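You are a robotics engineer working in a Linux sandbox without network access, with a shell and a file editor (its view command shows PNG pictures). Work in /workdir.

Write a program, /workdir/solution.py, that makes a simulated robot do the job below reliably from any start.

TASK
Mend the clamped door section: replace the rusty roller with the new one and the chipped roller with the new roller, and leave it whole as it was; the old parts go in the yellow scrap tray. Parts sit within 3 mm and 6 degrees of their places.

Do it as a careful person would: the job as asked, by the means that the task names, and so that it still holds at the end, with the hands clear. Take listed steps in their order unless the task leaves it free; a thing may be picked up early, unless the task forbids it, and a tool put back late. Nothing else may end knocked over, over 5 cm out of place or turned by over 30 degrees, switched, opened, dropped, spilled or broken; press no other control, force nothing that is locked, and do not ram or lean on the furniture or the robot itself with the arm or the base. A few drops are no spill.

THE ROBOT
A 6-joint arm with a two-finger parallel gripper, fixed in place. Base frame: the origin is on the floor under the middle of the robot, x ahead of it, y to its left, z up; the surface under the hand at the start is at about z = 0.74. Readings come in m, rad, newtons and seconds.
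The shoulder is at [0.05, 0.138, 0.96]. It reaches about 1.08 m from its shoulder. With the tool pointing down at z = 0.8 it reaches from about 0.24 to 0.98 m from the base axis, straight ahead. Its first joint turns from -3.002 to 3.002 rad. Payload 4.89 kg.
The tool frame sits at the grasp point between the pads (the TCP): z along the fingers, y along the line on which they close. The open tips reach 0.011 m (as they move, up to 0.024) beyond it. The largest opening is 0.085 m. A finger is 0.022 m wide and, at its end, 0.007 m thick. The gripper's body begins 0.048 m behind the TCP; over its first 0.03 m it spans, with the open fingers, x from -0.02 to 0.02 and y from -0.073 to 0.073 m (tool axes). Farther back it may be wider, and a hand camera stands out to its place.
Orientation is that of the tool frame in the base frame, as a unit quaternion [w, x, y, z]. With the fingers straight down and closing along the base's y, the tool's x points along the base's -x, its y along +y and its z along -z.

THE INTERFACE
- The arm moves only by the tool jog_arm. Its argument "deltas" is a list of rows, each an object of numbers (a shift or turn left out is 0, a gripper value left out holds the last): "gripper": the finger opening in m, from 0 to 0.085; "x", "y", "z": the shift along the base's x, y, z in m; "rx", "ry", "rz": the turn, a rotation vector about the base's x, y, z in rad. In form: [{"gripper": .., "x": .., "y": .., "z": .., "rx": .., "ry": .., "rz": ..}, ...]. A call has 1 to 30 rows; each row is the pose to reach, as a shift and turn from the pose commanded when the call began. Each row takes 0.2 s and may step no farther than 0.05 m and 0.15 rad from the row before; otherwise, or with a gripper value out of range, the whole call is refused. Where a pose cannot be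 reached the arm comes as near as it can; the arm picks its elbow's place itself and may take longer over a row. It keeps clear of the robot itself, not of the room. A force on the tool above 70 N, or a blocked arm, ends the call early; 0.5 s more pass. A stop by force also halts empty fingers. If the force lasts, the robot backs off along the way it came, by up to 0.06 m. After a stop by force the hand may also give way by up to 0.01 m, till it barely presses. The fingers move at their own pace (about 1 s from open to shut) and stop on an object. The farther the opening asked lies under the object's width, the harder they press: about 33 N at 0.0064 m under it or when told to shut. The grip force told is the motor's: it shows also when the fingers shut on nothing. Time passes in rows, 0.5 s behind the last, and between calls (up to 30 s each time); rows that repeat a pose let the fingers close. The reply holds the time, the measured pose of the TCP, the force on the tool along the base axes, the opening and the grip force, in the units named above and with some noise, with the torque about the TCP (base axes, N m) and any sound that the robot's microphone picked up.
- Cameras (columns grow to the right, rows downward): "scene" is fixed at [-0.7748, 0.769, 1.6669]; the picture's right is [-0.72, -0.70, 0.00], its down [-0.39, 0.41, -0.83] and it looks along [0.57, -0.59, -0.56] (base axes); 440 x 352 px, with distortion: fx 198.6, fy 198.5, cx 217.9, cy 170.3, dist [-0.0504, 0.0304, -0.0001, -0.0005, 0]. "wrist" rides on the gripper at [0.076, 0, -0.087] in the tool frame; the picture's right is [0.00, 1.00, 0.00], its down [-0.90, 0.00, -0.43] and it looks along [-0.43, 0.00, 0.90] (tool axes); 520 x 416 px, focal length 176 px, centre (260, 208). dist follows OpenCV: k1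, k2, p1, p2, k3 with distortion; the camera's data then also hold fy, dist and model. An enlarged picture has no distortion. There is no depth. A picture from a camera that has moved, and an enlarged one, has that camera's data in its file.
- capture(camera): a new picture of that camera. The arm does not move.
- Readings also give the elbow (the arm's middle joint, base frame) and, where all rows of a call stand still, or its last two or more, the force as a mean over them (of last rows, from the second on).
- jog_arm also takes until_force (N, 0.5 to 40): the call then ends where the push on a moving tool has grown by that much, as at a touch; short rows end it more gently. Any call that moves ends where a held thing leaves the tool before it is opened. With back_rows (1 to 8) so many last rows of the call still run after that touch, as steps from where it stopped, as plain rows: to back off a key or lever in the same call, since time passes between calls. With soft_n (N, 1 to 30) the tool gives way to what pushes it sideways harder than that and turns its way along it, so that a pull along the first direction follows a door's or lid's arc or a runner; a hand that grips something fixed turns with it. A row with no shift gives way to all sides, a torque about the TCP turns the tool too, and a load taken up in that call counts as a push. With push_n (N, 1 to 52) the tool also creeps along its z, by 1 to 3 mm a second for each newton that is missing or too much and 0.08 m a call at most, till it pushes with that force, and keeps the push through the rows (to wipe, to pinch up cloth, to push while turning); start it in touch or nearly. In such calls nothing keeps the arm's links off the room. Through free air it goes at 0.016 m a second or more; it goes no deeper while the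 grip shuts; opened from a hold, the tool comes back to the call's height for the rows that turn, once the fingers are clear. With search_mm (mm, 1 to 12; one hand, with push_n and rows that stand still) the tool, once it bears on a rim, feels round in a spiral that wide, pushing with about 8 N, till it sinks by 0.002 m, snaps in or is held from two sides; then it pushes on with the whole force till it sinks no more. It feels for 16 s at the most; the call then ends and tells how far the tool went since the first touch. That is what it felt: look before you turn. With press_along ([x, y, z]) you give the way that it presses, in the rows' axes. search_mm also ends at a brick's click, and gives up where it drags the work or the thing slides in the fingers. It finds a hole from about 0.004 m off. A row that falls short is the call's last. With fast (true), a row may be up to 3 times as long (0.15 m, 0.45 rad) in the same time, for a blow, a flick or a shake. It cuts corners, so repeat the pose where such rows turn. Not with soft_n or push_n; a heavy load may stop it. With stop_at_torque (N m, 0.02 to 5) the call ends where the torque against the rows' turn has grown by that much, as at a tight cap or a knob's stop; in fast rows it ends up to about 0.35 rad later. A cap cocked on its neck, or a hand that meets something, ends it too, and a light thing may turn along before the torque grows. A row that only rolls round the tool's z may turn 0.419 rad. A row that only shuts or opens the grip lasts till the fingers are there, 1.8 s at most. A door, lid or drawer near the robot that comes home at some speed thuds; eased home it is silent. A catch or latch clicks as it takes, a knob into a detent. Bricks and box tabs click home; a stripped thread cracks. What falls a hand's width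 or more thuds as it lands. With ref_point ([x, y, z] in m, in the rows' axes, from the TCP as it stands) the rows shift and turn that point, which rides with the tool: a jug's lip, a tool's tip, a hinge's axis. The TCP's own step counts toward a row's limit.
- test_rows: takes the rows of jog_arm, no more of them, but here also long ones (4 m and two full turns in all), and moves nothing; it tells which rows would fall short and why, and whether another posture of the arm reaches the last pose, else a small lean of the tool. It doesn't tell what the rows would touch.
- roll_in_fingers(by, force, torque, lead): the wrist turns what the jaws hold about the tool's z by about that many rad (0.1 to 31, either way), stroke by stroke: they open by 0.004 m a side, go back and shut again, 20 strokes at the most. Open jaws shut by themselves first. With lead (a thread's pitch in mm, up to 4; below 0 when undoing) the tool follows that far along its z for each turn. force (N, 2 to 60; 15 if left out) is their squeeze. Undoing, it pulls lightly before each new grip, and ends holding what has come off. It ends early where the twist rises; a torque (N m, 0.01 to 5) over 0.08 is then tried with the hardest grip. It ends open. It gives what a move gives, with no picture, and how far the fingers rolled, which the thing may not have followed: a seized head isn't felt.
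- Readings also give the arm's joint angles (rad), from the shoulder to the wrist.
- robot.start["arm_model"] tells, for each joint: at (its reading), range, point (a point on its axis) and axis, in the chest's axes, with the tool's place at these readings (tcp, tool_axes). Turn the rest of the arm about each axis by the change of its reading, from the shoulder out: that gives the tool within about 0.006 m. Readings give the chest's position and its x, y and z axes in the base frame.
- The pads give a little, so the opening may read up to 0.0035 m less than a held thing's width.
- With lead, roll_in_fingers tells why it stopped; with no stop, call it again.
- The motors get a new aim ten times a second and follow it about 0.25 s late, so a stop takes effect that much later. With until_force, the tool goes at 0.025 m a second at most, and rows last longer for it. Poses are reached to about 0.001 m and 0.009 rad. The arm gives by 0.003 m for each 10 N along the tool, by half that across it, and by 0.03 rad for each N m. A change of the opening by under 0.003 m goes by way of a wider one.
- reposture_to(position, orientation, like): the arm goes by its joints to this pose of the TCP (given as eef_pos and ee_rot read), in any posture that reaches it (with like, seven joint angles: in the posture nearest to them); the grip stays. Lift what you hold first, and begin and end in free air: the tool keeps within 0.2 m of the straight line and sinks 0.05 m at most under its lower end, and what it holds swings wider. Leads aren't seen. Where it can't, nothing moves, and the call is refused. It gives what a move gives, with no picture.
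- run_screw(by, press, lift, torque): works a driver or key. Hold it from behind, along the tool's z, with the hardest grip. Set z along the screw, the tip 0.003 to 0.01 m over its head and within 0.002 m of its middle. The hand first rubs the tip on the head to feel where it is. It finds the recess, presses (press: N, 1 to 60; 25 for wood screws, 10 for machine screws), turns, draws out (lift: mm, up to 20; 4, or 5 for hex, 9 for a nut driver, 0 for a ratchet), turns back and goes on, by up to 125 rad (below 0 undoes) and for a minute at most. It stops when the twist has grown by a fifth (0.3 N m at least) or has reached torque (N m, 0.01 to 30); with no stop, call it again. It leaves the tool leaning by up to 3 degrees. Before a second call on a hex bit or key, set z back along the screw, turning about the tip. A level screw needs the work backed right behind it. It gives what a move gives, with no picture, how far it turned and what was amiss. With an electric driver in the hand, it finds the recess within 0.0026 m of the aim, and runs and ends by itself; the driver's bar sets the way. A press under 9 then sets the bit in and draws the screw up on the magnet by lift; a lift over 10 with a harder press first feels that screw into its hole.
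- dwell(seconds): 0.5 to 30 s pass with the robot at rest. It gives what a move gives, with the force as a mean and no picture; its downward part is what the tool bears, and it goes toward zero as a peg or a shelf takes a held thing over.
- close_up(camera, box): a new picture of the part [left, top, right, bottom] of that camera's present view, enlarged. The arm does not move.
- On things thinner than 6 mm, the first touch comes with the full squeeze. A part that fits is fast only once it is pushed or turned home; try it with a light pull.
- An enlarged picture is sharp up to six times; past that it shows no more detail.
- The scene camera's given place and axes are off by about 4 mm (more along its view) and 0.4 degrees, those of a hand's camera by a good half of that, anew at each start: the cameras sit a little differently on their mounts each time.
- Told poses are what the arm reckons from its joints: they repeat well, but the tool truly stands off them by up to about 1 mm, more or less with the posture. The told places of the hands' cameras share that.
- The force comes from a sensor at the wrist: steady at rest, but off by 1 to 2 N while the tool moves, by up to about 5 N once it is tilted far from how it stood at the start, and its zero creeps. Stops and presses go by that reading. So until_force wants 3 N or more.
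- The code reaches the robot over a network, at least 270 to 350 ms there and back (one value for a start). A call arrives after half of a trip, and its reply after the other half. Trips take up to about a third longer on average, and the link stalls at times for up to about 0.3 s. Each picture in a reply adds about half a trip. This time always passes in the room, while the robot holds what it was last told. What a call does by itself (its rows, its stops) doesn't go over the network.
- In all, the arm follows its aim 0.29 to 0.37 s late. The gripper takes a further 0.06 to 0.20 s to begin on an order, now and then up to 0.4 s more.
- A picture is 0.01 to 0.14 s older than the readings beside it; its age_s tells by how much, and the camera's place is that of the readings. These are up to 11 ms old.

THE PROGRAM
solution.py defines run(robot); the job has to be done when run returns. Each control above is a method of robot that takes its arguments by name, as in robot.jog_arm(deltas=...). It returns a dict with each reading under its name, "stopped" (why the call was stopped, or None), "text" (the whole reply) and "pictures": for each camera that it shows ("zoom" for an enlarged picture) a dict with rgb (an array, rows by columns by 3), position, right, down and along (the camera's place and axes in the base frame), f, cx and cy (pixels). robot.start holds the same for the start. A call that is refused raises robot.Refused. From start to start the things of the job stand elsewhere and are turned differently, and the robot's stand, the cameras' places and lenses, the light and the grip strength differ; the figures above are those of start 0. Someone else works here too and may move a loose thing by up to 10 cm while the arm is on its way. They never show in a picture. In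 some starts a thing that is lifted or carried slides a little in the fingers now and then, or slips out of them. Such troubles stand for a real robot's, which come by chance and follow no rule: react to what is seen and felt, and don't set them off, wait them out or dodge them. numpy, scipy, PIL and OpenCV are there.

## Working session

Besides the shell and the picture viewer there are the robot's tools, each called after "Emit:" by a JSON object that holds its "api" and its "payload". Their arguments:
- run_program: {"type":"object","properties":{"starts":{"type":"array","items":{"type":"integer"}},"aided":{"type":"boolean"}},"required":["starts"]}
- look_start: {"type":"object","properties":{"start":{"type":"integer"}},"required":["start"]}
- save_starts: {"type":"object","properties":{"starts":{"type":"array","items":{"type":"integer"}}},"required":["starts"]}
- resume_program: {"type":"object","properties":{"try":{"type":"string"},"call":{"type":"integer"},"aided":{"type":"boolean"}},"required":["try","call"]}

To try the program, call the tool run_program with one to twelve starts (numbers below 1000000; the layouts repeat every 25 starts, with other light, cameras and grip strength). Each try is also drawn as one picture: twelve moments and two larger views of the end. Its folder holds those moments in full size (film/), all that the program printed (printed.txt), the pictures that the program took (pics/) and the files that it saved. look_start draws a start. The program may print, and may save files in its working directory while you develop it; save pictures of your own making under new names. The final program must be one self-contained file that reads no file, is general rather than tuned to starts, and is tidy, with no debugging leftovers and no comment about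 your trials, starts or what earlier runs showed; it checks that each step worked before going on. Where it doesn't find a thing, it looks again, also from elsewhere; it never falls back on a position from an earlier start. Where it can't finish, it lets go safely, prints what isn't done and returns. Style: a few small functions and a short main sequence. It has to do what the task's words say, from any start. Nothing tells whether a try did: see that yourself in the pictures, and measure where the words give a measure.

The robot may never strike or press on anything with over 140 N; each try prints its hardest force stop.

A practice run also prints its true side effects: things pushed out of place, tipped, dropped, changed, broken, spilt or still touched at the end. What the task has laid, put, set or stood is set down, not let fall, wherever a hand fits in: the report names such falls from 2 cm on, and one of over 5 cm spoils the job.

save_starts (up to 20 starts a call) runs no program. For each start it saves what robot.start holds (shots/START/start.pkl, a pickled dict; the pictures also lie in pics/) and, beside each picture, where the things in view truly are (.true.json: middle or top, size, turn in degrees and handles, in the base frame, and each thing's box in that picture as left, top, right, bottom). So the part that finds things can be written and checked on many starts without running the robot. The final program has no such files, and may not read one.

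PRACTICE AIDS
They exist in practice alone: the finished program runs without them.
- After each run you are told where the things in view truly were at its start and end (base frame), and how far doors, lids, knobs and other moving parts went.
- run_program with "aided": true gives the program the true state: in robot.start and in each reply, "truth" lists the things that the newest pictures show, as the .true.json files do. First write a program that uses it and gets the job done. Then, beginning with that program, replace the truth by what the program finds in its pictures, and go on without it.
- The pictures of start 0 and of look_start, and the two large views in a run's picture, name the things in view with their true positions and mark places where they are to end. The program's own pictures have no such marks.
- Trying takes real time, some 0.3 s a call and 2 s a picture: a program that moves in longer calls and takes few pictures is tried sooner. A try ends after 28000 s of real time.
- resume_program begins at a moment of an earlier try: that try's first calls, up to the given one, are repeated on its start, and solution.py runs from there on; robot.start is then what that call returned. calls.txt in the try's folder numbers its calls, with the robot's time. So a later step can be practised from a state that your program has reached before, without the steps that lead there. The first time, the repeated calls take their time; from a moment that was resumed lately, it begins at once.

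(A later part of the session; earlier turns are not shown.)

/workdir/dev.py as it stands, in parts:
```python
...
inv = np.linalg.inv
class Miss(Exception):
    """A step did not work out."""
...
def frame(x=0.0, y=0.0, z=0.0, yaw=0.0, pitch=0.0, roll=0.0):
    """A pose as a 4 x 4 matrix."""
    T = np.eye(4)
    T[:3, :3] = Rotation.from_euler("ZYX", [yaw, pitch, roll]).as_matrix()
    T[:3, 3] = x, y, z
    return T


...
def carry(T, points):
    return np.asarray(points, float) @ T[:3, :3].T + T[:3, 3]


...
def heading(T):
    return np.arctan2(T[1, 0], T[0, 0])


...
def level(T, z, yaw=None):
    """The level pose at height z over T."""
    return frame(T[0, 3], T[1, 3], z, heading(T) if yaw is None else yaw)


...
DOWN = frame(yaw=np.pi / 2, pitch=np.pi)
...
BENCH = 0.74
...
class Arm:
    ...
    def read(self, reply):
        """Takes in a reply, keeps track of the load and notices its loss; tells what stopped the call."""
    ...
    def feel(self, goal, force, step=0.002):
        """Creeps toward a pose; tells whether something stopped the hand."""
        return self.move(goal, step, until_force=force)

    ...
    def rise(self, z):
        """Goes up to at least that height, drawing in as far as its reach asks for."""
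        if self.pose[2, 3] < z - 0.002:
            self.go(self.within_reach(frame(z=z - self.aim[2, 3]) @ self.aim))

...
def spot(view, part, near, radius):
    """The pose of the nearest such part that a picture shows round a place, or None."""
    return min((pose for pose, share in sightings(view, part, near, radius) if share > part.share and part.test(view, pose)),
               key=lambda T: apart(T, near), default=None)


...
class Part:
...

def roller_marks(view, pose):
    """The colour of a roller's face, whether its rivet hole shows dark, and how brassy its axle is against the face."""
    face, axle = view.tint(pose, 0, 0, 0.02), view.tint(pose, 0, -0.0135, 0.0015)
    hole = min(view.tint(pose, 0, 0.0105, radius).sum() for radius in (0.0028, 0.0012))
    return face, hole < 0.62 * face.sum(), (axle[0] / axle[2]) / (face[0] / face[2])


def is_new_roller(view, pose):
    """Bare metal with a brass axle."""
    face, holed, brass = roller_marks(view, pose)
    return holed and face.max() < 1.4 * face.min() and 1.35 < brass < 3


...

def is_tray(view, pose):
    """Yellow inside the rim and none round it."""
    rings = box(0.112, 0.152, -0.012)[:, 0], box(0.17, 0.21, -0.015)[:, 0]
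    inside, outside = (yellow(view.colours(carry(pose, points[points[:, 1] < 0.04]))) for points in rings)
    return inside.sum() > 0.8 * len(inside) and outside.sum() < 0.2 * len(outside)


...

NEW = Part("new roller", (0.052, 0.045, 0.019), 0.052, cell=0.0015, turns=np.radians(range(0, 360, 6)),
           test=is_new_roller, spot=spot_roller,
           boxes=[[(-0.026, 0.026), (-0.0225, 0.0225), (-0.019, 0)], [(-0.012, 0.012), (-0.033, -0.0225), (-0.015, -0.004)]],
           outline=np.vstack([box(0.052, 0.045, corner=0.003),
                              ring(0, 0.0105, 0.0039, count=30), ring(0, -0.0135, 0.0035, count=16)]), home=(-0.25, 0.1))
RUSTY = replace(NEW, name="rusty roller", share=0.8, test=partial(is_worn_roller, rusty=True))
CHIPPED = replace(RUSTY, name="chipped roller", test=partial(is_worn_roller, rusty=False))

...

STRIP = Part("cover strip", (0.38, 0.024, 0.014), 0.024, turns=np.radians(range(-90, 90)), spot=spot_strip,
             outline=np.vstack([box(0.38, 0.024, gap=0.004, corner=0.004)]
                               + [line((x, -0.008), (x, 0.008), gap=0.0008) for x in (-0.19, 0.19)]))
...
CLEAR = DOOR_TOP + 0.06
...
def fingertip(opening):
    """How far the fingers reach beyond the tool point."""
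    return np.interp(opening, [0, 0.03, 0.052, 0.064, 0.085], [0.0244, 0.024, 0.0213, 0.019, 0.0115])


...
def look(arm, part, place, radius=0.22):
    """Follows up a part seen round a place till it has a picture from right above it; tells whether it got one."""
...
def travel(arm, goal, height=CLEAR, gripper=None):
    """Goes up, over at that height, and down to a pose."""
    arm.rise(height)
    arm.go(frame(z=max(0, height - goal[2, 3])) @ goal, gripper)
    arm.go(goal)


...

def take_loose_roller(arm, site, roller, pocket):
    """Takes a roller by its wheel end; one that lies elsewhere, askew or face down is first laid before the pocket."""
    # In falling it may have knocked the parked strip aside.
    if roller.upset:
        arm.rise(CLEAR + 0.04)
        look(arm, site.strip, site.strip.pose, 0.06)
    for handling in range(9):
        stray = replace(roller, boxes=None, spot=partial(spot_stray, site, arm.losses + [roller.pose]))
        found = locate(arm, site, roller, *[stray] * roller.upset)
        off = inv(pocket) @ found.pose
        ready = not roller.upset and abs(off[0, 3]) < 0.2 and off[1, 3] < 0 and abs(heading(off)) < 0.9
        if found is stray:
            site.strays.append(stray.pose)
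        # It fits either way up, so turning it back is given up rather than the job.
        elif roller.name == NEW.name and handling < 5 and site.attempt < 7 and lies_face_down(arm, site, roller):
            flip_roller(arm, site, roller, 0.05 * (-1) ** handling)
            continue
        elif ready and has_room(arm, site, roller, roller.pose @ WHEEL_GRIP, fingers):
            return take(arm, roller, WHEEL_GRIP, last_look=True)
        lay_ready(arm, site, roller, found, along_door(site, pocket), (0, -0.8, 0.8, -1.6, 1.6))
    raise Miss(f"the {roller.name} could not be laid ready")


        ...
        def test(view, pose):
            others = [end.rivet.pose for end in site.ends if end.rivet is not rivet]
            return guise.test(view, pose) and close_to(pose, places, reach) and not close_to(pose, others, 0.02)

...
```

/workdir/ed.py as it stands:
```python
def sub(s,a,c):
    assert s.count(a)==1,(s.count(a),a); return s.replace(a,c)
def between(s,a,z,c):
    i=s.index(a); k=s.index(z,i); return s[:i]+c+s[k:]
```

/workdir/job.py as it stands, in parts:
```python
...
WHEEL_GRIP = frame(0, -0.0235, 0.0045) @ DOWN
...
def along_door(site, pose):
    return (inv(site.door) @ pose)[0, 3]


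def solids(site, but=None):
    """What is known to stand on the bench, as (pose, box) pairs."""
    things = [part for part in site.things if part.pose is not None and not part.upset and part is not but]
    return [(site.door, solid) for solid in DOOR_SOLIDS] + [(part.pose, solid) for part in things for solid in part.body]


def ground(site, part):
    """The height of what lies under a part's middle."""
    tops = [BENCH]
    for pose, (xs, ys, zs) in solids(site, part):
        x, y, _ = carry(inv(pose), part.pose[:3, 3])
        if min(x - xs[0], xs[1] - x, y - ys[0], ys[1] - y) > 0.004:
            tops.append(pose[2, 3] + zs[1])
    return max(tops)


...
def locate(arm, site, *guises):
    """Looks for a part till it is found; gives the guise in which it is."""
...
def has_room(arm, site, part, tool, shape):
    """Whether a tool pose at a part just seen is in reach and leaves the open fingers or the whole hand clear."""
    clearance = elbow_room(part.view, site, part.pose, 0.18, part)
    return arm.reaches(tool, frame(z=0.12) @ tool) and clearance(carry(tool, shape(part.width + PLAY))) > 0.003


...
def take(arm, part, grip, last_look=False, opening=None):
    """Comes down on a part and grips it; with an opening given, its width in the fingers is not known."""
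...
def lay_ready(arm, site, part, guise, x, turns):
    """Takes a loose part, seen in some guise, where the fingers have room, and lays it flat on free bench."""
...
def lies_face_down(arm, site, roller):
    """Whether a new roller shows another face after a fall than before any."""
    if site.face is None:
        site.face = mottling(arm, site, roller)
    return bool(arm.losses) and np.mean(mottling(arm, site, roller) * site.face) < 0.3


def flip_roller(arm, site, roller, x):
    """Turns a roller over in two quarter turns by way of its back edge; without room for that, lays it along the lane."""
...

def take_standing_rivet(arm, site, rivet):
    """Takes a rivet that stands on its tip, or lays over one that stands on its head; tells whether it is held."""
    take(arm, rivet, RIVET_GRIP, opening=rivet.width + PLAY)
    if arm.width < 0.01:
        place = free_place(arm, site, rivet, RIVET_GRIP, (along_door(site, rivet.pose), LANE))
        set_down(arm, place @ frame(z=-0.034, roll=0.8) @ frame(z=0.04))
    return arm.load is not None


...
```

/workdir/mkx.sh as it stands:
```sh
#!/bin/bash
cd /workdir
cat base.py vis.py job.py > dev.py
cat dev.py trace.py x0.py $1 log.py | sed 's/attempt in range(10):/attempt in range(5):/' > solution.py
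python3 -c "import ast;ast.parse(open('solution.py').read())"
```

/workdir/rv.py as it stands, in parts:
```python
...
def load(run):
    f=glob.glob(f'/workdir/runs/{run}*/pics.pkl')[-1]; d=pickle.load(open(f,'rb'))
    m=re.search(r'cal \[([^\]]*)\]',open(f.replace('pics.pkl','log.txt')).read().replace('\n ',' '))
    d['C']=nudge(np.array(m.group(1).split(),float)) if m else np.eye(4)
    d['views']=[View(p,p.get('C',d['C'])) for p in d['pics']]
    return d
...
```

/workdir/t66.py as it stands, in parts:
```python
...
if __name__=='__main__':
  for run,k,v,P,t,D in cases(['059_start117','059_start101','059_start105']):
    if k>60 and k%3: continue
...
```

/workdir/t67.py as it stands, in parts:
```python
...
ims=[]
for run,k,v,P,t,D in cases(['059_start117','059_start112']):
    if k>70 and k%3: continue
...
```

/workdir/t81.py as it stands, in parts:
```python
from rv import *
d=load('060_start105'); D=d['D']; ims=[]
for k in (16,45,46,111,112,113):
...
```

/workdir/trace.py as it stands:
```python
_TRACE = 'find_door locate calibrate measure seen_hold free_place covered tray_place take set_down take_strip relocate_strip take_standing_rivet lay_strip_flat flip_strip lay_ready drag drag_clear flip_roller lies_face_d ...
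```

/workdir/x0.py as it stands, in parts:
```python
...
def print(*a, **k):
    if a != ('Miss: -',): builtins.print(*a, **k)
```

View /workdir/v/m.png

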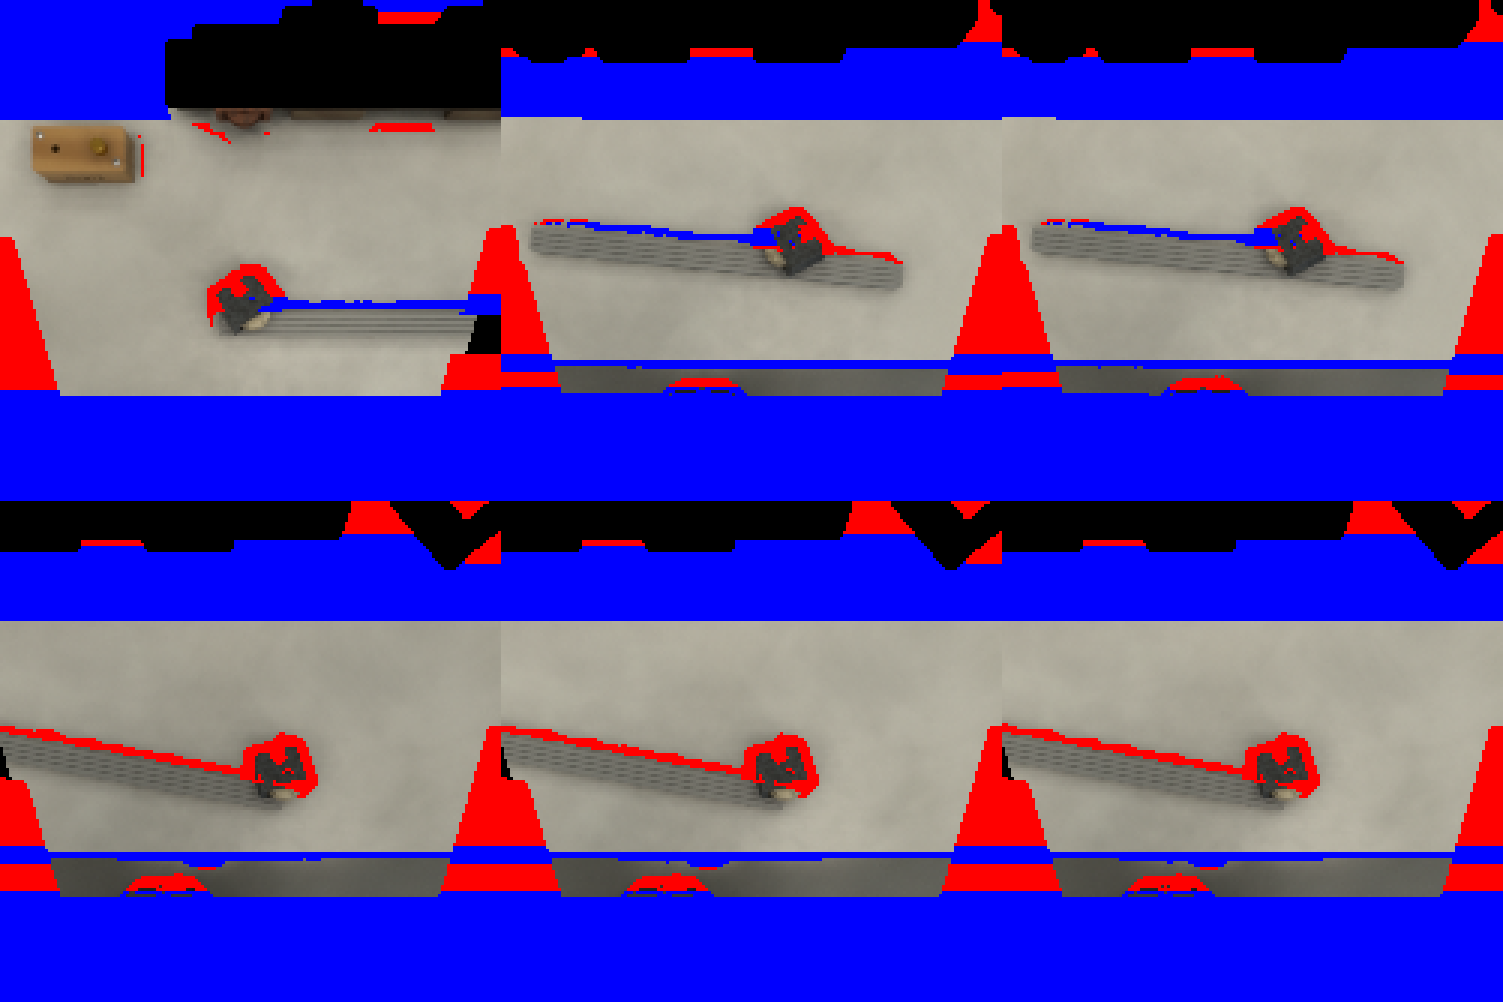

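```bash
cd /workdir && cp job.py job11.py && python3 - <<'EOF'
from ed import *
n=open('job11.py').read()
s=open('job10.py').read()
marks=n[n.index('def roller_marks('):n.index('def is_tray(')]
s=between(s,'def is_new_roller(','def is_tray(',marks)
s=sub(s,'def take_loose_roller(','''def sweep_off_strip(arm, site, roller):
    """Pushes a fallen roller toward the door if it lies on or against the parked strip."""
    def against(view, pose):
        x, y, _ = carry(inv(site.strip.pose), pose[:3, 3])
        return abs(x) < 0.23 and -0.03 < y < 0.05 and roller.test(view, pose)

    leaning = replace(roller, share=0.6, test=against, free=range(6))
    arm.rise(CLEAR + 0.04)
    if look(arm, leaning, level(site.strip.pose, BENCH + roller.size[2])):
        over = level(leaning.pose, BENCH + STRIP.size[2] + 0.002 + fingertip(0.016), heading(site.door))
        travel(arm, over @ frame(0, -0.06, 0.03) @ DOWN, gripper=0.016)
        if not arm.feel(over @ frame(y=-0.06) @ DOWN, 4):
            arm.feel(over @ frame(y=0.035) @ DOWN, 10, 0.005)
        roller.pose = over @ frame(y=0.07)


def take_loose_roller(''')
s=sub(s,'''is first laid before the pocket."""
    for handling''','''is first laid before the pocket."""
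    if roller.upset:
        sweep_off_strip(arm, site, roller)
    for handling''')
open('job.py','w').write(s)
EOF
diff job10.py job.py | head -80; sed -i 's/drag drag_clear/sweep_off_strip/' trace.py; cat base.py vis.py job.py > dev.py
cat > t83.py <<'EOF'
from rv import *
import collections
n=collections.Counter()
for run in ['059_start117','059_start101','059_start105','059_start112','060_start117','060_start101','060_start105','060_start112']:
    d=load(run); D=d['D']; done=collections.Counter()
    for k,(v,P) in enumerate(zip(d['views'],d['pics'])):
        if P['load'] or not P['truth'] or not 200<v.f<600 or P['T'][2,3]<1: continue
        S=[t for t in P['truth'] if t['name']=='cover strip' and 'centre' in t]
        if not S or S[0]['centre'][2]>0.77: continue
        S=frame(*S[0]['centre'][:2],BENCH+0.019,heading(D))
        if np.linalg.norm(S[:2,3]-P['T'][:2,3])>0.1: continue
        for t in P['truth']:
            if t['name'] in ('new roller','rusty roller','chipped roller') and 'centre' in t and 0.753<t['centre'][2]<0.772 and abs(carry(inv(S),t['centre'])[1])<0.06:
                if done[P['tag']]>=2: continue
                done[P['tag']]+=1
                part={'n':NEW,'c':CHIPPED,'r':RUSTY}[t['name'][0]]
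                def against(view,pose):
                    x,y,_=carry(inv(S),pose[:3,3]); return abs(x)<0.23 and -0.03<y<0.05 and part.test(view,pose)
                p=spot(v,replace(part,share=0.6,test=against,free=range(6)),level(P['T'],BENCH+0.019,heading(D)),0.22)
                print(run,k,t['name'][0],t['tilt'],np.round(carry(inv(S),t['centre']),3)[:2],None if p is None else np.round(carry(inv(S),p[:3,3])-carry(inv(S),t['centre']),3))
EOF
python3 t83.py
```

```text
85a86,92
> def roller_marks(view, pose):
>     """The colour of a roller's face, whether its rivet hole shows dark, and how brassy its axle is against the face."""
>     face, axle = view.tint(pose, 0, 0, 0.02), view.tint(pose, 0, -0.0135, 0.0015)
>     hole = min(view.tint(pose, 0, 0.0105, radius).sum() for radius in (0.0028, 0.0012))
>     return face, hole < 0.62 * face.sum(), (axle[0] / axle[2]) / (face[0] / face[2])
> 
> 
87,90c94,96
<     """Bare metal, with a dark rivet hole and a brass axle."""
<     face, hole, axle = view.tint(pose, 0, 0, 0.02), view.tint(pose, 0, 0.0105, 0.0028), view.tint(pose, 0, -0.0135, 0.0015)
<     warmth = (axle[0] / axle[2]) / (face[0] / face[2])
<     return face.max() < 1.4 * face.min() and hole.sum() < 0.62 * face.sum() and 1.5 < warmth < 3
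---
>     """Bare metal with a brass axle."""
>     face, holed, brass = roller_marks(view, pose)
>     return holed and face.max() < 1.4 * face.min() and 1.35 < brass < 3
94,95c100,103
<     face, hole = view.tint(pose, 0, 0, 0.02), view.tint(pose, 0, 0.0105, 0.0028)
<     return hole.sum() < 0.8 * face.sum() and (face[0] > 1.4 * face[2]) == rusty and not is_new_roller(view, pose)
---
>     """Far duller than the bench, with no brass."""
>     face, holed, brass = roller_marks(view, pose)
>     dull = 0.28 < face.sum() / np.percentile(view.rgb.sum(2), 70) < 0.6
>     return holed and dull and brass < 1.2 and (face[0] > 1.4 * face[2]) == rusty
679a688,703
> def sweep_off_strip(arm, site, roller):
>     """Pushes a fallen roller toward the door if it lies on or against the parked strip."""
>     def against(view, pose):
>         x, y, _ = carry(inv(site.strip.pose), pose[:3, 3])
>         return abs(x) < 0.23 and -0.03 < y < 0.05 and roller.test(view, pose)
> 
>     leaning = replace(roller, share=0.6, test=against, free=range(6))
>     arm.rise(CLEAR + 0.04)
>     if look(arm, leaning, level(site.strip.pose, BENCH + roller.size[2])):
>         over = level(leaning.pose, BENCH + STRIP.size[2] + 0.002 + fingertip(0.016), heading(site.door))
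>         travel(arm, over @ frame(0, -0.06, 0.03) @ DOWN, gripper=0.016)
>         if not arm.feel(over @ frame(y=-0.06) @ DOWN, 4):
>             arm.feel(over @ frame(y=0.035) @ DOWN, 10, 0.005)
>         roller.pose = over @ frame(y=0.07)
> 
> 
681a706,707
>     if roller.upset:
>         sweep_off_strip(arm, site, roller)
059_start117 21 n 18 [-0.168  0.028] [-0.005  0.005  0.002]
059_start117 29 n 18 [-0.168  0.028] [0.001 0.001 0.011]
059_start117 45 n 18 [-0.169  0.029] [0.151 0.008 0.003]
059_start117 45 n 17 [-0.017  0.033] [-0.001  0.004  0.004]
059_start117 65 n 17 [-0.169  0.029] [-0.     0.002  0.008]
059_start117 65 n 18 [0.185 0.027] [-0.355  0.005  0.007]
059_start101 15 c 18 [-0.167  0.031] [-0.003  0.008 -0.006]
059_start101 28 c 18 [-0.167  0.031] [0.001 0.004 0.003]
059_start101 153 c 20 [0.044 0.024] [0.002 0.005 0.007]
059_start101 154 c 20 [0.044 0.024] [0.002 0.005 0.006]
059_start105 15 r 24 [-0.194  0.023] None
059_start105 24 r 24 [-0.194  0.023] None
059_start112 42 n 20 [0.066 0.023] [0.001 0.003 0.012]
059_start112 43 n 20 [0.066 0.023] None
059_start112 55 n 20 [0.066 0.023] [0.    0.001 0.017]
059_start112 55 n 23 [0.198 0.024] [-0.131  0.     0.019]
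059_start112 69 n 20 [0.066 0.023] [0.001 0.001 0.012]
059_start112 71 n 20 [0.066 0.023] [0.001 0.002 0.006]
059_start112 84 n 20 [0.066 0.023] [0.    0.001 0.019]
059_start112 85 n 20 [0.066 0.023] [ 0.003 -0.     0.019]
060_start117 21 n 16 [-0.174  0.033] [0.001 0.    0.011]
060_start117 24 n 16 [-0.174  0.033] None
060_start117 30 n 24 [-0.008  0.04 ] None
060_start117 31 n 24 [-0.008  0.04 ] None
060_start117 51 n 24 [-0.008  0.04 ] [ 0.193 -0.006  0.014]
060_start117 51 n 0 [0.184 0.034] [ 0.001 -0.001  0.008]
060_start117 59 n 0 [ 0.023 -0.004] [ 0.    -0.002  0.016]
060_start117 60 n 0 [ 0.023 -0.004] [ 0.001 -0.002  0.015]
060_start117 82 n 6 [0.03  0.025] [ 0.001 -0.003  0.015]
060_start117 83 n 6 [0.03  0.025] [ 0.001 -0.003  0.016]
060_start101 15 c 16 [-0.171  0.034] [-0.     0.005  0.005]
060_start101 18 c 16 [-0.171  0.034] None
060_start101 24 c 19 [-0.006  0.025] [0.    0.006 0.003]
060_start101 25 c 19 [-0.006  0.025] [-0.002  0.009 -0.017]
060_start101 33 c 20 [0.176 0.026] None
060_start101 47 c 19 [0.049 0.025] [-0.002 -0.004  0.03 ]
060_start101 48 c 19 [0.049 0.025] [0.001 0.003 0.011]
060_start105 15 c 21 [-0.164  0.023] None
060_start105 20 c 21 [-0.164  0.023] None
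060_start105 44 c 22 [0.078 0.013] [0.003 0.005 0.006]
060_start105 45 c 22 [0.078 0.013] [ 0.006  0.009 -0.015]
060_start105 110 c 19 [ 0.182 -0.005] [ 0.012  0.009 -0.015]
060_start105 118 c 19 [ 0.182 -0.005] [0.002 0.005 0.007]
060_start112 14 r 18 [-0.167  0.03 ] [ 0.002 -0.001  0.009]
060_start112 17 r 18 [-0.167  0.03 ] [-0.001  0.003  0.002]
060_start112 27 r 0 [0.054 0.014] [ 0.001 -0.     0.007]
060_start112 28 r 0 [0.054 0.014] [ 0.001 -0.001  0.008]
060_start112 44 r 20 [ 0.201 -0.013] [ 0.014  0.004 -0.012]
060_start112 50 r 20 [ 0.201 -0.013] None
```

```bash
cd /workdir && python3 - <<'EOF'
from ed import *
s=open('job.py').read()
s=between(s,'def sweep_off_strip(','def take_standing_rivet(','''def against_strip(site, pose):
    x, y, _ = carry(inv(site.strip.pose), pose[:3, 3])
    return abs(x) < 0.23 and -0.03 < y < 0.055


def sweep_off_strip(arm, site, pose):
    """Pushes what lies on or against the parked strip toward the door, the fingertips passing just over the strip."""
    x, y, _ = carry(inv(site.strip.pose), pose[:3, 3])
    start, end = (level(site.strip.pose @ frame(x, y), BENCH + STRIP.size[2] + 0.002 + fingertip(0.016)) @ DOWN
                  for y in (min(y, 0) - 0.06, 0.05))
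    travel(arm, frame(z=0.03) @ start, gripper=0.016)
    if not arm.feel(start, 4):
        arm.feel(end, 10, 0.005)


def take_loose_roller(arm, site, roller, pocket):
    """Takes a roller by its wheel end; one that lies elsewhere, askew or face down is first laid before the pocket."""
    def leans(view, pose):
        return against_strip(site, pose) and roller.test(view, pose)

    for handling in range(9):
        may_lean = roller.upset and handling < 2
        leaning = replace(roller, share=0.6, free=range(6), test=leans)
        stray = replace(roller, boxes=None, spot=partial(spot_stray, site, arm.losses + [roller.pose]))
        found = locate(arm, site, roller, *[leaning] * may_lean, *[stray] * roller.upset)
        off = inv(pocket) @ found.pose
        ready = not roller.upset and abs(off[0, 3]) < 0.2 and off[1, 3] < 0 and abs(heading(off)) < 0.9
        if may_lean and against_strip(site, found.pose):
            sweep_off_strip(arm, site, found.pose)
            roller.pose = arm.pose
            continue
        if found is stray:
            site.strays.append(stray.pose)
        # It fits either way up, so turning it back is given up rather than the job.
        elif roller.name == NEW.name and handling < 5 and site.attempt < 7 and lies_face_down(arm, site, roller):
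            flip_roller(arm, site, roller, 0.05 * (-1) ** handling)
            continue
        elif ready and has_room(arm, site, roller, roller.pose @ WHEEL_GRIP, fingers):
            return take(arm, roller, WHEEL_GRIP, last_look=True)
        lay_ready(arm, site, roller, found, along_door(site, pocket), (0, -0.8, 0.8, -1.6, 1.6))
    raise Miss(f"the {roller.name} could not be laid ready")


''')
s=sub(s,'''def solids(site, but=None):''','''def solids(site, *but):''')
s=sub(s,'''not part.upset and part is not but]''','''not part.upset and part not in but]''')
s=sub(s,'''    """The height of what lies under a part's middle."""''','''    """The height of what stands under a part's middle, the low strip aside."""''')
s=sub(s,'''in solids(site, part):
        x, y, _''','''in solids(site, part, site.strip):
        x, y, _''')
s=sub(s,"            roller.pose = arm.pose\n","            roller.pose = level(arm.pose, BENCH) \n".replace(") \n",")\n"))
open('job.py','w').write(s)
EOF
./mkx.sh e16.py
```

```text
(no output)
```

Emit:
{"api": "run_program", "payload": {"starts": [117,101,105,112], "aided": true}}

```text
start 117: the program ran to its end; ended at 846 s after 402 calls; force stops 0; side effects: none; picture: runs/061_start117/film.png
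truly, at the start (base frame, m): new roller middle [0.424, 0.759, 0.749], turned 87.0 degrees; new roller middle [0.305, 0.842, 0.749], turned 162.0 degrees; cover strip middle [0.534, 0.506, 0.799], turned -45.0 degrees; rusty roller middle [0.41, 0.615, 0.777], turned -45.0 degrees; chipped roller middle [0.643, 0.382, 0.777], turned -45.0 degrees; yellow scrap tray top [0.804, 0.286, 0.744], turned -45.0 degrees; chipped roller wheel middle [0.633, 0.372, 0.777], turned to 0.0 degrees (shut 0.0, open 360.0); rusty roller wheel middle [0.4, 0.605, 0.777], turned to 0.0 degrees (shut 0.0, open 360.0); yellow scrap tray middle [0.804, 0.286, 0.755], turned -45.0 degrees; leaflet middle [0.729, 0.652, 0.875], turned -37.0 degrees
truly, at the end (base frame, m): new roller middle [0.424, 0.759, 0.749], turned 87.0 degrees; new roller middle [0.305, 0.842, 0.749], turned 162.0 degrees; cover strip middle [0.371, 0.343, 0.747], turned -45.0 degrees; rusty roller middle [0.308, 0.577, 0.749], turned -45.0 degrees; chipped roller middle [0.643, 0.382, 0.777], turned -45.0 degrees; rusty roller wheel middle [0.298, 0.567, 0.749], turned to 0.0 degrees (shut 0.0, open 360.0); end block middle [0.219, 0.85, 0.752], turned -42.0 degrees; spacer ring middle [0.171, 0.886, 0.744], turned -45.0 degrees; side plate middle [0.085, 0.87, 0.751], turned -45.0 degrees; plate rest middle [0.085, 0.87, 0.745], turned -45.0 degrees; grooved wheel middle [0.133, 0.939, 0.746], turned -45.0 degrees; grease tub middle [0.41, 0.962, 0.775], turned -33.0 degrees; knurled nut middle [0.202, 0.963, 0.746], turned -45.0 degrees; leaflet middle [0.729, 0.652, 0.875], turned -37.0 degrees
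truly, parts that move: chipped roller wheel turns from 0 (shut) to 360 (open) degrees: 0 at the start, 0 to 0 on the way, 0 at the end; rusty roller wheel turns from 0 (shut) to 360 (open) degrees: 0 at the start, -0.2 to 0.1 on the way, 0 at the end; new roller wheel turns from 0 (shut) to 360 (open) degrees: 0 at the start, 0 to 0 on the way, 0 at the end; new roller wheel turns from 0 (shut) to 360 (open) degrees: 0 at the start, 0 to 0 on the way, 0 at the end; new roller wheel turns from 0 (shut) to 360 (open) degrees: 0 at the start, 0 to 0 on the way, 0 at the end
0 pic 14 (-188, -201, 19, 'yaw', 129, 'tilt', 17)   calls 73
1 pic 29 (99, -199, 18, 'yaw', 33, 'tilt', 17)   calls 77
2 pic 55 (174, -194, 18, 'yaw', 30, 'tilt', 16)   calls 47
3 pic 66 (-83, -208, 21, 'yaw', -37, 'tilt', 22)   calls 47
4 pic 77 (137, -179, 9, 'yaw', -132, 'tilt', 0)   calls 46

start 101: the program ran to its end; ended at 886 s after 420 calls; force stops 0; side effects: none; picture: runs/061_start101/film.png
truly, at the start (base frame, m): new roller middle [0.464, 0.772, 0.749], turned 149.0 degrees; new roller middle [0.564, 0.753, 0.749], turned -135.0 degrees; cover strip middle [0.64, 0.541, 0.799], turned -45.0 degrees; rusty roller middle [0.516, 0.65, 0.777], turned -45.0 degrees; chipped roller middle [0.749, 0.417, 0.777], turned -45.0 degrees; yellow scrap tray top [0.944, 0.396, 0.744], turned -50.0 degrees; rusty roller wheel middle [0.506, 0.641, 0.777], turned to 0.0 degrees (shut 0.0, open 360.0); chipped roller wheel middle [0.74, 0.407, 0.777], turned to 0.0 degrees (shut 0.0, open 360.0)
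truly, at the end (base frame, m): new roller middle [0.464, 0.772, 0.749], turned 149.0 degrees; new roller middle [0.564, 0.753, 0.749], turned -135.0 degrees; cover strip middle [0.513, 0.396, 0.747], turned -45.0 degrees; rusty roller middle [0.516, 0.65, 0.777], turned -45.0 degrees; chipped roller middle [0.704, 0.35, 0.749], turned -45.0 degrees; yellow scrap tray top [0.944, 0.396, 0.744], turned -50.0 degrees; chipped roller wheel middle [0.694, 0.341, 0.749], turned to -66.1 degrees (shut 0.0, open 360.0); yellow scrap tray middle [0.944, 0.396, 0.755], turned -50.0 degrees; leaflet middle [0.817, 0.766, 0.875], turned -51.0 degrees
truly, parts that move: rusty roller wheel turns from 0 (shut) to 360 (open) degrees: 0 at the start, 0 to 0 on the way, 0 at the end; chipped roller wheel turns from 0 (shut) to 360 (open) degrees: 0 at the start, -66.3 to 0 on the way, -66.1 at the end; new roller wheel turns from 0 (shut) to 360 (open) degrees: 0 at the start, 0 to 0 on the way, 0 at the end; new roller wheel turns from 0 (shut) to 360 (open) degrees: 0 at the start, 0 to 0 on the way, 0 at the end; new roller wheel turns from 0 (shut) to 360 (open) degrees: 0 at the start, 0 to 0 on the way, 0 at the end
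0 pic 14 (-165, -203, 20, 'yaw', 141, 'tilt', 18)   calls 46
1 pic 24 (98, -216, 24, 'yaw', 51, 'tilt', 0)   calls 45
2 pic 34 (201, -206, 18, 'yaw', -45, 'tilt', 23)   calls 76
3 pic 60 (-68, -224, 24, 'yaw', -128, 'tilt', 0)   calls 46
4 pic 70 (15, -204, 19, 'yaw', 54, 'tilt', 19)   calls 95

start 105: the program ran to its end; ended at 779 s after 378 calls; force stops 0; side effects: none; picture: runs/061_start105/film.png
truly, at the start (base frame, m): new roller middle [0.375, 0.719, 0.749], turned -152.0 degrees; new roller middle [0.495, 0.712, 0.749], turned 150.0 degrees; cover strip middle [0.605, 0.435, 0.799], turned -45.0 degrees; rusty roller middle [0.48, 0.544, 0.777], turned -45.0 degrees; chipped roller middle [0.714, 0.311, 0.777], turned -45.0 degrees; yellow scrap tray top [0.899, 0.233, 0.744], turned -6.0 degrees
truly, at the end (base frame, m): new roller middle [0.375, 0.719, 0.749], turned -152.0 degrees; new roller middle [0.495, 0.712, 0.749], turned 150.0 degrees; cover strip middle [0.442, 0.272, 0.747], turned -45.0 degrees; rusty roller middle [0.549, 0.336, 0.749], turned -45.0 degrees; chipped roller middle [0.714, 0.311, 0.777], turned -45.0 degrees; yellow scrap tray top [0.899, 0.233, 0.744], turned -6.0 degrees; rusty roller wheel middle [0.539, 0.326, 0.749], turned to -0.2 degrees (shut 0.0, open 360.0); chipped roller wheel middle [0.704, 0.301, 0.777], turned to 0.0 degrees (shut 0.0, open 360.0); leaflet middle [0.747, 0.577, 0.875], turned -36.0 degrees; yellow scrap tray middle [0.899, 0.233, 0.755], turned -6.0 degrees
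truly, parts that move: chipped roller wheel turns from 0 (shut) to 360 (open) degrees: 0 at the start, 0 to 0 on the way, 0 at the end; rusty roller wheel turns from 0 (shut) to 360 (open) degrees: 0 at the start, -0.2 to 0.4 on the way, -0.2 at the end; new roller wheel turns from 0 (shut) to 360 (open) degrees: 0 at the start, 0 to 0 on the way, 0 at the end; new roller wheel turns from 0 (shut) to 360 (open) degrees: 0 at the start, 0 to 0 on the way, 0 at the end; new roller wheel turns from 0 (shut) to 360 (open) degrees: 0 at the start, 0 to 0 on the way, 0 at the end
0 pic 14 (-171, -205, 20, 'yaw', -47, 'tilt', 19)   calls 77
1 pic 40 (68, -208, 21, 'yaw', 137, 'tilt', 20)   calls 49
2 pic 51 (163, -193, 17, 'yaw', -28, 'tilt', 15)   calls 47
3 pic 62 (-25, -209, 21, 'yaw', 48, 'tilt', 21)   calls 47
4 pic 73 (-119, -170, 9, 'yaw', 124, 'tilt', 0)   calls 46

start 112: the program ran to its end; ended at 807 s after 380 calls; force stops 0; side effects: none; picture: runs/061_start112/film.png
truly, at the start (base frame, m): new roller middle [0.586, 0.736, 0.749], turned -12.0 degrees; new roller middle [0.478, 0.523, 0.749], turned -8.0 degrees; cover strip middle [0.64, 0.541, 0.799], turned -45.0 degrees; rusty roller middle [0.516, 0.65, 0.777], turned -45.0 degrees; chipped roller middle [0.749, 0.417, 0.777], turned -45.0 degrees; yellow scrap tray top [0.861, 0.331, 0.744], turned -41.0 degrees; side plate middle [0.191, 0.906, 0.751], turned -45.0 degrees; plate rest middle [0.191, 0.906, 0.745], turned -45.0 degrees; end block middle [0.325, 0.885, 0.752], turned -42.0 degrees; rusty roller wheel middle [0.506, 0.641, 0.777], turned to 0.0 degrees (shut 0.0, open 360.0); spacer ring middle [0.278, 0.921, 0.744], turned -45.0 degrees
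truly, at the end (base frame, m): new roller middle [0.455, 0.462, 0.757], turned 102.0 degrees; new roller middle [0.414, 0.612, 0.749], turned -45.0 degrees; push rivet middle [0.523, 0.658, 0.784], turned -45.0 degrees; cover strip middle [0.477, 0.378, 0.747], turned -45.0 degrees; rusty roller middle [0.516, 0.65, 0.777], turned -45.0 degrees; chipped roller middle [0.749, 0.417, 0.777], turned -45.0 degrees; yellow scrap tray top [0.861, 0.331, 0.744], turned -41.0 degrees; new roller wheel middle [0.404, 0.602, 0.749], turned to 5.1 degrees (shut 0.0, open 360.0); rusty roller wheel middle [0.506, 0.641, 0.777], turned to 0.0 degrees (shut 0.0, open 360.0); end block middle [0.325, 0.885, 0.752], turned -42.0 degrees; spacer ring middle [0.278, 0.921, 0.744], turned -45.0 degrees; side plate middle [0.191, 0.906, 0.751], turned -45.0 degrees; plate rest middle [0.191, 0.906, 0.745], turned -45.0 degrees; grooved wheel middle [0.239, 0.974, 0.746], turned -45.0 degrees; grease tub middle [0.516, 0.997, 0.775], turned -33.0 degrees; knurled nut middle [0.308, 0.999, 0.746], turned -45.0 degrees
truly, parts that move: rusty roller wheel turns from 0 (shut) to 360 (open) degrees: 0 at the start, 0 to 0 on the way, 0 at the end; new roller wheel turns from 0 (shut) to 360 (open) degrees: 0 at the start, -13.4 to 5.2 on the way, 5.1 at the end; chipped roller wheel turns from 0 (shut) to 360 (open) degrees: 0 at the start, 0 to 0 on the way, 0 at the end; new roller wheel turns from 0 (shut) to 360 (open) degrees: 0 at the start, 0 to 0.2 on the way, 0.2 at the end; new roller wheel turns from 0 (shut) to 360 (open) degrees: 0 at the start, 0 to 0 on the way, 0 at the end; new roller wheel turns from 0 (shut) to 360 (open) degrees: 3.9 at the start, 3.9 to 3.9 on the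 way, 3.9 at the end; new roller wheel turns from 0 (shut) to 360 (open) degrees: -13.4 at the start, -13.4 to -13.4 on the way, -13.4 at the end; new roller wheel turns from 0 (shut) to 360 (open) degrees: -18 at the start, -18 to -18 on the way, -18 at the end
0 pic 20 (-187, -198, 19, 'yaw', 128, 'tilt', 16) Miss: the new roller is not where it was
  calls 81
1 pic 37 (4, -196, 18, 'yaw', 221, 'tilt', 16)   calls 46
2 pic 47 (176, -176, 9, 'yaw', 43, 'tilt', 0)   calls 45
3 pic 57 (2, -206, 20, 'yaw', -39, 'tilt', 20)   calls 45
4 pic 67 (-75, -186, 17, 'yaw', 147, 'tilt', 21)   calls 35
```

```bash
cd /workdir && for s in 117 101 105 112; do echo "=== $s"; grep "== drop\|> sweep\|uf=\|until_force=10\|< locate\|> take \|^ *! take \|^ *! pull\|! locate\|> flip_roller" runs/061_start$s/log.txt | sed 's/  */ /g; s/ roller//g; s/until_force/uf/' | awk '/== drop/{f=1} f' | cut -c1-112; done | grep -v "> take.*rel\[ 0. -0.0235" | head -150
```

```text
=== 117
== drop 0
 < locate rusty(-0.1886 -0.1991 0.7646 y129.1)
 > sweep_off_strip (-0.1886 -0.1991 0.7646 y129.1)
 #78 t178 jog 22 uf=10 (-0.1894 -0.1944 0.7801 y1.9) lean0 F(0.6 -0.6 0.0) w0.0160 
 #79 t179 jog 2 uf=10 (-0.1885 -0.1900 0.7802 y1.9) lean0 F(-0.1 -0.5 -0.3) w0.0160 
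 < locate rusty(-0.1888 -0.1535 0.7590 y125.0)
 > take rusty(-0.1888 -0.1535 0.7590 y125.0) rel[ 0. -0.0053 0.0054]lean0 False 0.0765
 < locate rusty(-0.0589 -0.1100 0.7590 y92.0)
 > take rusty(-0.0589 -0.1100 0.7590 y92.0) rel[ 0. -0.0052 0.0061]lean0 True 0.0660
 < locate rusty(-0.2102 -0.1306 0.7590 y0.9)
== drop 1
 < locate rusty(0.0984 -0.1961 0.7633 y33.4)
 > sweep_off_strip (0.0984 -0.1961 0.7633 y33.4)
 #190 t406 jog 22 uf=10 (0.0970 -0.1778 0.7802 y3.7) lean0 F(0.6 -1.1 -0.4) w0.0160 
 #191 t407 jog 1 uf=10 (0.0971 -0.1775 0.7802 y3.7) lean0 F(0.4 -1.2 0.0) w0.0160 
 < locate rusty(0.1078 -0.1437 0.7590 y4.1)
 > take rusty(0.1078 -0.1437 0.7590 y4.1) rel[ 0. -0.0053 0.0061]lean0 False 0.0730
 < locate rusty(-0.1503 -0.1302 0.7590 y0.0)
== drop 2
 < locate rusty(0.1735 -0.1950 0.7762 y29.8)
 > sweep_off_strip (0.1735 -0.1950 0.7762 y29.8)
 #246 t520 jog 22 uf=10 (0.1728 -0.1711 0.7802 y0.9) lean0 F(0.9 -0.5 -0.2) w0.0164 
 #247 t522 jog 1 uf=10 (0.1730 -0.1711 0.7802 y0.9) lean0 F(0.6 -0.6 -0.5) w0.0164 
 < locate rusty(0.1850 -0.1382 0.7590 y1.3)
 > take rusty(0.1850 -0.1382 0.7590 y1.3) rel[ 0. -0.0052 0.0061]lean0 False 0.0730
 < locate rusty(-0.1502 -0.1302 0.7590 y0.1)
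== drop 3
 < locate rusty(-0.0830 -0.2051 0.7673 y-37.3)
 > sweep_off_strip (-0.0830 -0.2051 0.7673 y-37.3)
 #302 t632 jog 22 uf=10 (-0.0838 -0.1862 0.7802 y3.5) lean0 F(0.8 -0.6 -0.2) w0.0160 
 #303 t633 jog 1 uf=10 (-0.0838 -0.1862 0.7802 y3.5) lean0 F(0.5 -0.6 -0.4) w0.0160 
 < locate rusty(-0.0894 -0.1505 0.7590 y-37.5)
 > take rusty(-0.0894 -0.1505 0.7590 y-37.5) rel[ 0. -0.0053 0.0061]lean0 False 0.0730
 < locate rusty(-0.2403 -0.1494 0.7590 y0.3)
== drop 4
 < locate rusty(0.1369 -0.1807 0.7590 y-132.0)
 > sweep_off_strip (0.1369 -0.1807 0.7590 y-132.0)
 #357 t747 jog 22 uf=10 (0.1368 -0.1817 0.7804 y2.6) lean0 F(-0.1 -0.5 -0.6) w0.0156 
 #358 t748 jog 1 uf=10 (0.1368 -0.1817 0.7804 y2.6) lean0 F(-0.1 -0.5 -0.5) w0.0156 
 < locate rusty(0.1368 -0.1456 0.7590 y-130.6)
 > take rusty(0.1368 -0.1456 0.7590 y-130.6) rel[-0. -0.0053 0.0061]lean0 False 0.0730
 < locate rusty(-0.2098 -0.1312 0.7590 y-0.3)
=== 101
== drop 0
 < locate chipped(-0.1635 -0.1958 0.7590 y136.7)
 > sweep_off_strip (-0.1635 -0.1958 0.7590 y136.7)
 #77 t179 jog 22 uf=10 (-0.1622 -0.1814 0.7805 y-3.3) lean0 F(-0.0 -1.1 -0.3) w0.0163 
 #78 t180 jog 1 uf=10 (-0.1622 -0.1814 0.7805 y-3.3) lean0 F(-0.0 -1.0 -0.5) w0.0163 
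 < locate chipped(-0.1654 -0.1419 0.7590 y140.0)
 > take chipped(-0.1654 -0.1419 0.7590 y140.0) rel[-0. -0.0052 0.0061]lean0 False 0.0730
 < locate chipped(0.1807 -0.1054 0.7590 y-0.0)
== drop 1
 < locate chipped(0.0979 -0.2095 0.7590 y48.4)
 > sweep_off_strip (0.0979 -0.2095 0.7590 y48.4)
 #132 t297 jog 22 uf=10 (0.0983 -0.1958 0.7805 y-0.5) lean0 F(-0.1 -1.2 0.0) w0.0163 
 #133 t298 jog 2 uf=10 (0.0978 -0.1905 0.7803 y-0.5) lean0 F(0.1 -0.8 0.0) w0.0163 
 < locate chipped(0.1014 -0.1505 0.7590 y43.3)
 > take chipped(0.1014 -0.1505 0.7590 y43.3) rel[0. 0.0106 0.0061]lean0 False 0.0730
 < locate chipped(0.2405 -0.1289 0.7590 y-1.0)
== drop 2
 < locate chipped(0.2052 -0.1994 0.7655 y-45.8)
 > sweep_off_strip (0.2052 -0.1994 0.7655 y-45.8)
 #218 t462 jog 22 uf=10 (0.2054 -0.2244 0.7804 y1.2) lean0 F(0.3 -0.3 -0.2) w0.0163 stopped in row 17: the force
 < locate chipped(0.2043 -0.1785 0.7590 y-46.3)
 > take chipped(0.2043 -0.1785 0.7590 y-46.3) rel[-0. -0.0053 0.0061]lean0 False 0.0730
 < locate chipped(0.0904 -0.0893 0.7590 y-0.0)
== drop 3
 < locate chipped(-0.0665 -0.2171 0.7590 y-131.7)
 > sweep_off_strip (-0.0665 -0.2171 0.7590 y-131.7)
 #271 t576 jog 22 uf=10 (-0.0673 -0.2054 0.7803 y3.9) lean0 F(-0.1 -1.1 -0.4) w0.0163 
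 #272 t577 jog 2 uf=10 (-0.0676 -0.2007 0.7802 y3.9) lean0 F(-0.1 -0.4 -0.1) w0.0163 
 < locate chipped(-0.0703 -0.1605 0.7590 y-120.8)
 > take chipped(-0.0703 -0.1605 0.7590 y-120.8) rel[-0.0075 -0.0053 0.0054]lean0 False 0.0765
 < locate chipped(0.2569 -0.1308 0.7590 y2.9)
== drop 4
 < locate chipped(0.0155 -0.1957 0.7590 y52.8)
 > take chipped(0.0155 -0.1957 0.7590 y52.8) rel[0. 0.0027 0.0061]lean0 False 0.0730
 < locate chipped(0.1506 -0.1088 0.7590 y0.1)
=== 105
== drop 0
 < locate rusty(-0.1706 -0.1999 0.7690 y-46.9)
 > sweep_off_strip (-0.1706 -0.1999 0.7690 y-46.9)
 #108 t226 jog 22 uf=10 (-0.1710 -0.1869 0.7805 y-0.3) lean0 F(-0.1 -0.8 -0.4) w0.0164 
 #109 t227 jog 1 uf=10 (-0.1710 -0.1871 0.7804 y-0.3) lean0 F(0.2 -0.8 -0.1) w0.0164 
 < locate rusty(-0.1733 -0.1485 0.7590 y-43.8)
 > take rusty(-0.1733 -0.1485 0.7590 y-43.8) rel[ 0. -0.0053 0.0061]lean0 False 0.0730
 < locate rusty(-0.0299 -0.1092 0.7590 y-0.0)
== drop 1
 < locate rusty(0.0686 -0.2018 0.7647 y136.8)
 > sweep_off_strip (0.0686 -0.2018 0.7647 y136.8)
 #165 t343 jog 22 uf=10 (0.0678 -0.1844 0.7802 y1.1) lean0 F(1.0 -0.4 0.3) w0.0164 
 #166 t344 jog 2 uf=10 (0.0673 -0.1789 0.7800 y1.1) lean0 F(1.3 0.1 0.1) w0.0164 
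 < locate rusty(0.0650 -0.1404 0.7590 y135.1)
 > take rusty(0.0650 -0.1404 0.7590 y135.1) rel[ 0. -0.0052 0.0061]lean0 False 0.0730
 < locate rusty(-0.0900 -0.1265 0.7590 y0.5)
== drop 2
 < locate rusty(0.1665 -0.1911 0.7768 y-27.7)
 > sweep_off_strip (0.1665 -0.1911 0.7768 y-27.7)
 #223 t462 jog 22 uf=10 (0.1659 -0.1672 0.7804 y2.3) lean0 F(1.6 -0.5 0.5) w0.0164 
 #224 t463 jog 1 uf=10 (0.1659 -0.1674 0.7805 y2.3) lean0 F(1.7 -0.3 0.7) w0.0164 
 < locate rusty(0.1541 -0.1295 0.7590 y-17.7)
 > take rusty(0.1541 -0.1295 0.7590 y-17.7) rel[ 0. -0.0053 0.0061]lean0 False 0.0730
 < locate rusty(-0.1800 -0.1298 0.7590 y0.7)
== drop 3
 < locate rusty(-0.0234 -0.2022 0.7665 y47.7)
 > sweep_off_strip (-0.0234 -0.2022 0.7665 y47.7)
 #279 t573 jog 22 uf=10 (-0.0235 -0.1641 0.7800 y-0.4) lean0 F(1.1 -0.5 0.4) w0.0156 
 #280 t574 jog 1 uf=10 (-0.0233 -0.1641 0.7801 y-0.4) lean0 F(1.1 -0.7 0.1) w0.0156 
 < locate rusty(-0.0182 -0.1251 0.7590 y35.8)
 > take rusty(-0.0182 -0.1251 0.7590 y35.8) rel[-0. -0.0053 0.0061]lean0 False 0.0730
 < locate rusty(-0.1804 -0.1295 0.7590 y-0.1)
== drop 4
 < locate rusty(-0.1184 -0.1678 0.7590 y124.0)
 > sweep_off_strip (-0.1184 -0.1678 0.7590 y124.0)
 #333 t685 jog 22 uf=10 (-0.1177 -0.1491 0.7807 y-2.5) lean0 F(0.8 -0.4 -0.2) w0.0164 
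 #334 t686 jog 1 uf=10 (-0.1177 -0.1492 0.7807 y-2.5) lean0 F(1.1 -0.5 -0.3) w0.0164 
 < locate rusty(-0.1152 -0.1107 0.7590 y122.7)
 > take rusty(-0.1152 -0.1107 0.7590 y122.7) rel[ 0. -0.0052 0.0061]lean0 False 0.0730
 < locate rusty(0.0295 -0.1072 0.7590 y0.4)
=== 112
== drop 0
 < locate new(-0.1860 -0.1930 0.7590 y128.5)
 > sweep_off_strip (-0.1860 -0.1930 0.7590 y128.5)
 #92 t195 jog 22 uf=10 (-0.1857 -0.1710 0.7801 y-0.0) lean0 F(-0.4 -0.6 0.0) w0.0163 
 #93 t196 jog 1 uf=10 (-0.1857 -0.1712 0.7800 y-0.0) lean0 F(-0.2 -0.4 -0.1) w0.0163 
 < locate new(-0.1844 -0.1335 0.7590 y125.3)
 > take new(-0.1844 -0.1335 0.7590 y125.3) rel[ 0. -0.0052 0.0061]lean0 False 0.0730
 < locate new(0.0611 -0.1292 0.7590 y0.0)
 > take new(0.0611 -0.1292 0.7590 y0.0) rel[-0. -0.0052 0.0061]lean0 True 0.0660
 ! take Miss('the new is not where it was')
 < locate new(0.1516 -0.1126 0.7590 y-56.2)
 > take new(0.1516 -0.1126 0.7590 y-56.2) rel[ 0. -0.0053 0.0061]lean0 False 0.0730
 < locate new(-0.2391 -0.1506 0.7590 y0.0)
== drop 1
 < locate new(0.0050 -0.1927 0.7590 y-139.0)
 > sweep_off_strip (0.0050 -0.1927 0.7590 y-139.0)
 #182 t388 jog 22 uf=10 (0.0038 -0.1660 0.7804 y2.9) lean0 F(-0.2 -0.5 0.7) w0.0156 
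 #183 t389 jog 1 uf=10 (0.0039 -0.1660 0.7802 y2.9) lean0 F(-0.6 -0.4 0.7) w0.0156 
 < locate new(0.0073 -0.1289 0.7590 y-138.9)
 > take new(0.0073 -0.1289 0.7590 y-138.9) rel[ 0. -0.0053 0.0061]lean0 False 0.0730
 < locate new(-0.2391 -0.1500 0.7590 y45.7)
== drop 2
 < locate new(0.1766 -0.1756 0.7590 y42.0)
 > sweep_off_strip (0.1766 -0.1756 0.7590 y42.0)
 #237 t509 jog 22 uf=10 (0.1747 -0.1563 0.7806 y5.3) lean0 F(-0.4 -0.1 0.4) w0.0163 
 #238 t510 jog 2 uf=10 (0.1738 -0.1515 0.7797 y5.3) lean0 F(-0.1 -0.3 0.8) w0.0163 
 < locate new(0.1800 -0.1147 0.7590 y29.4)
 > take new(0.1800 -0.1147 0.7590 y29.4) rel[ 0. -0.0053 0.0061]lean0 False 0.0730
 < locate new(-0.2389 -0.1495 0.7590 y0.2)
```

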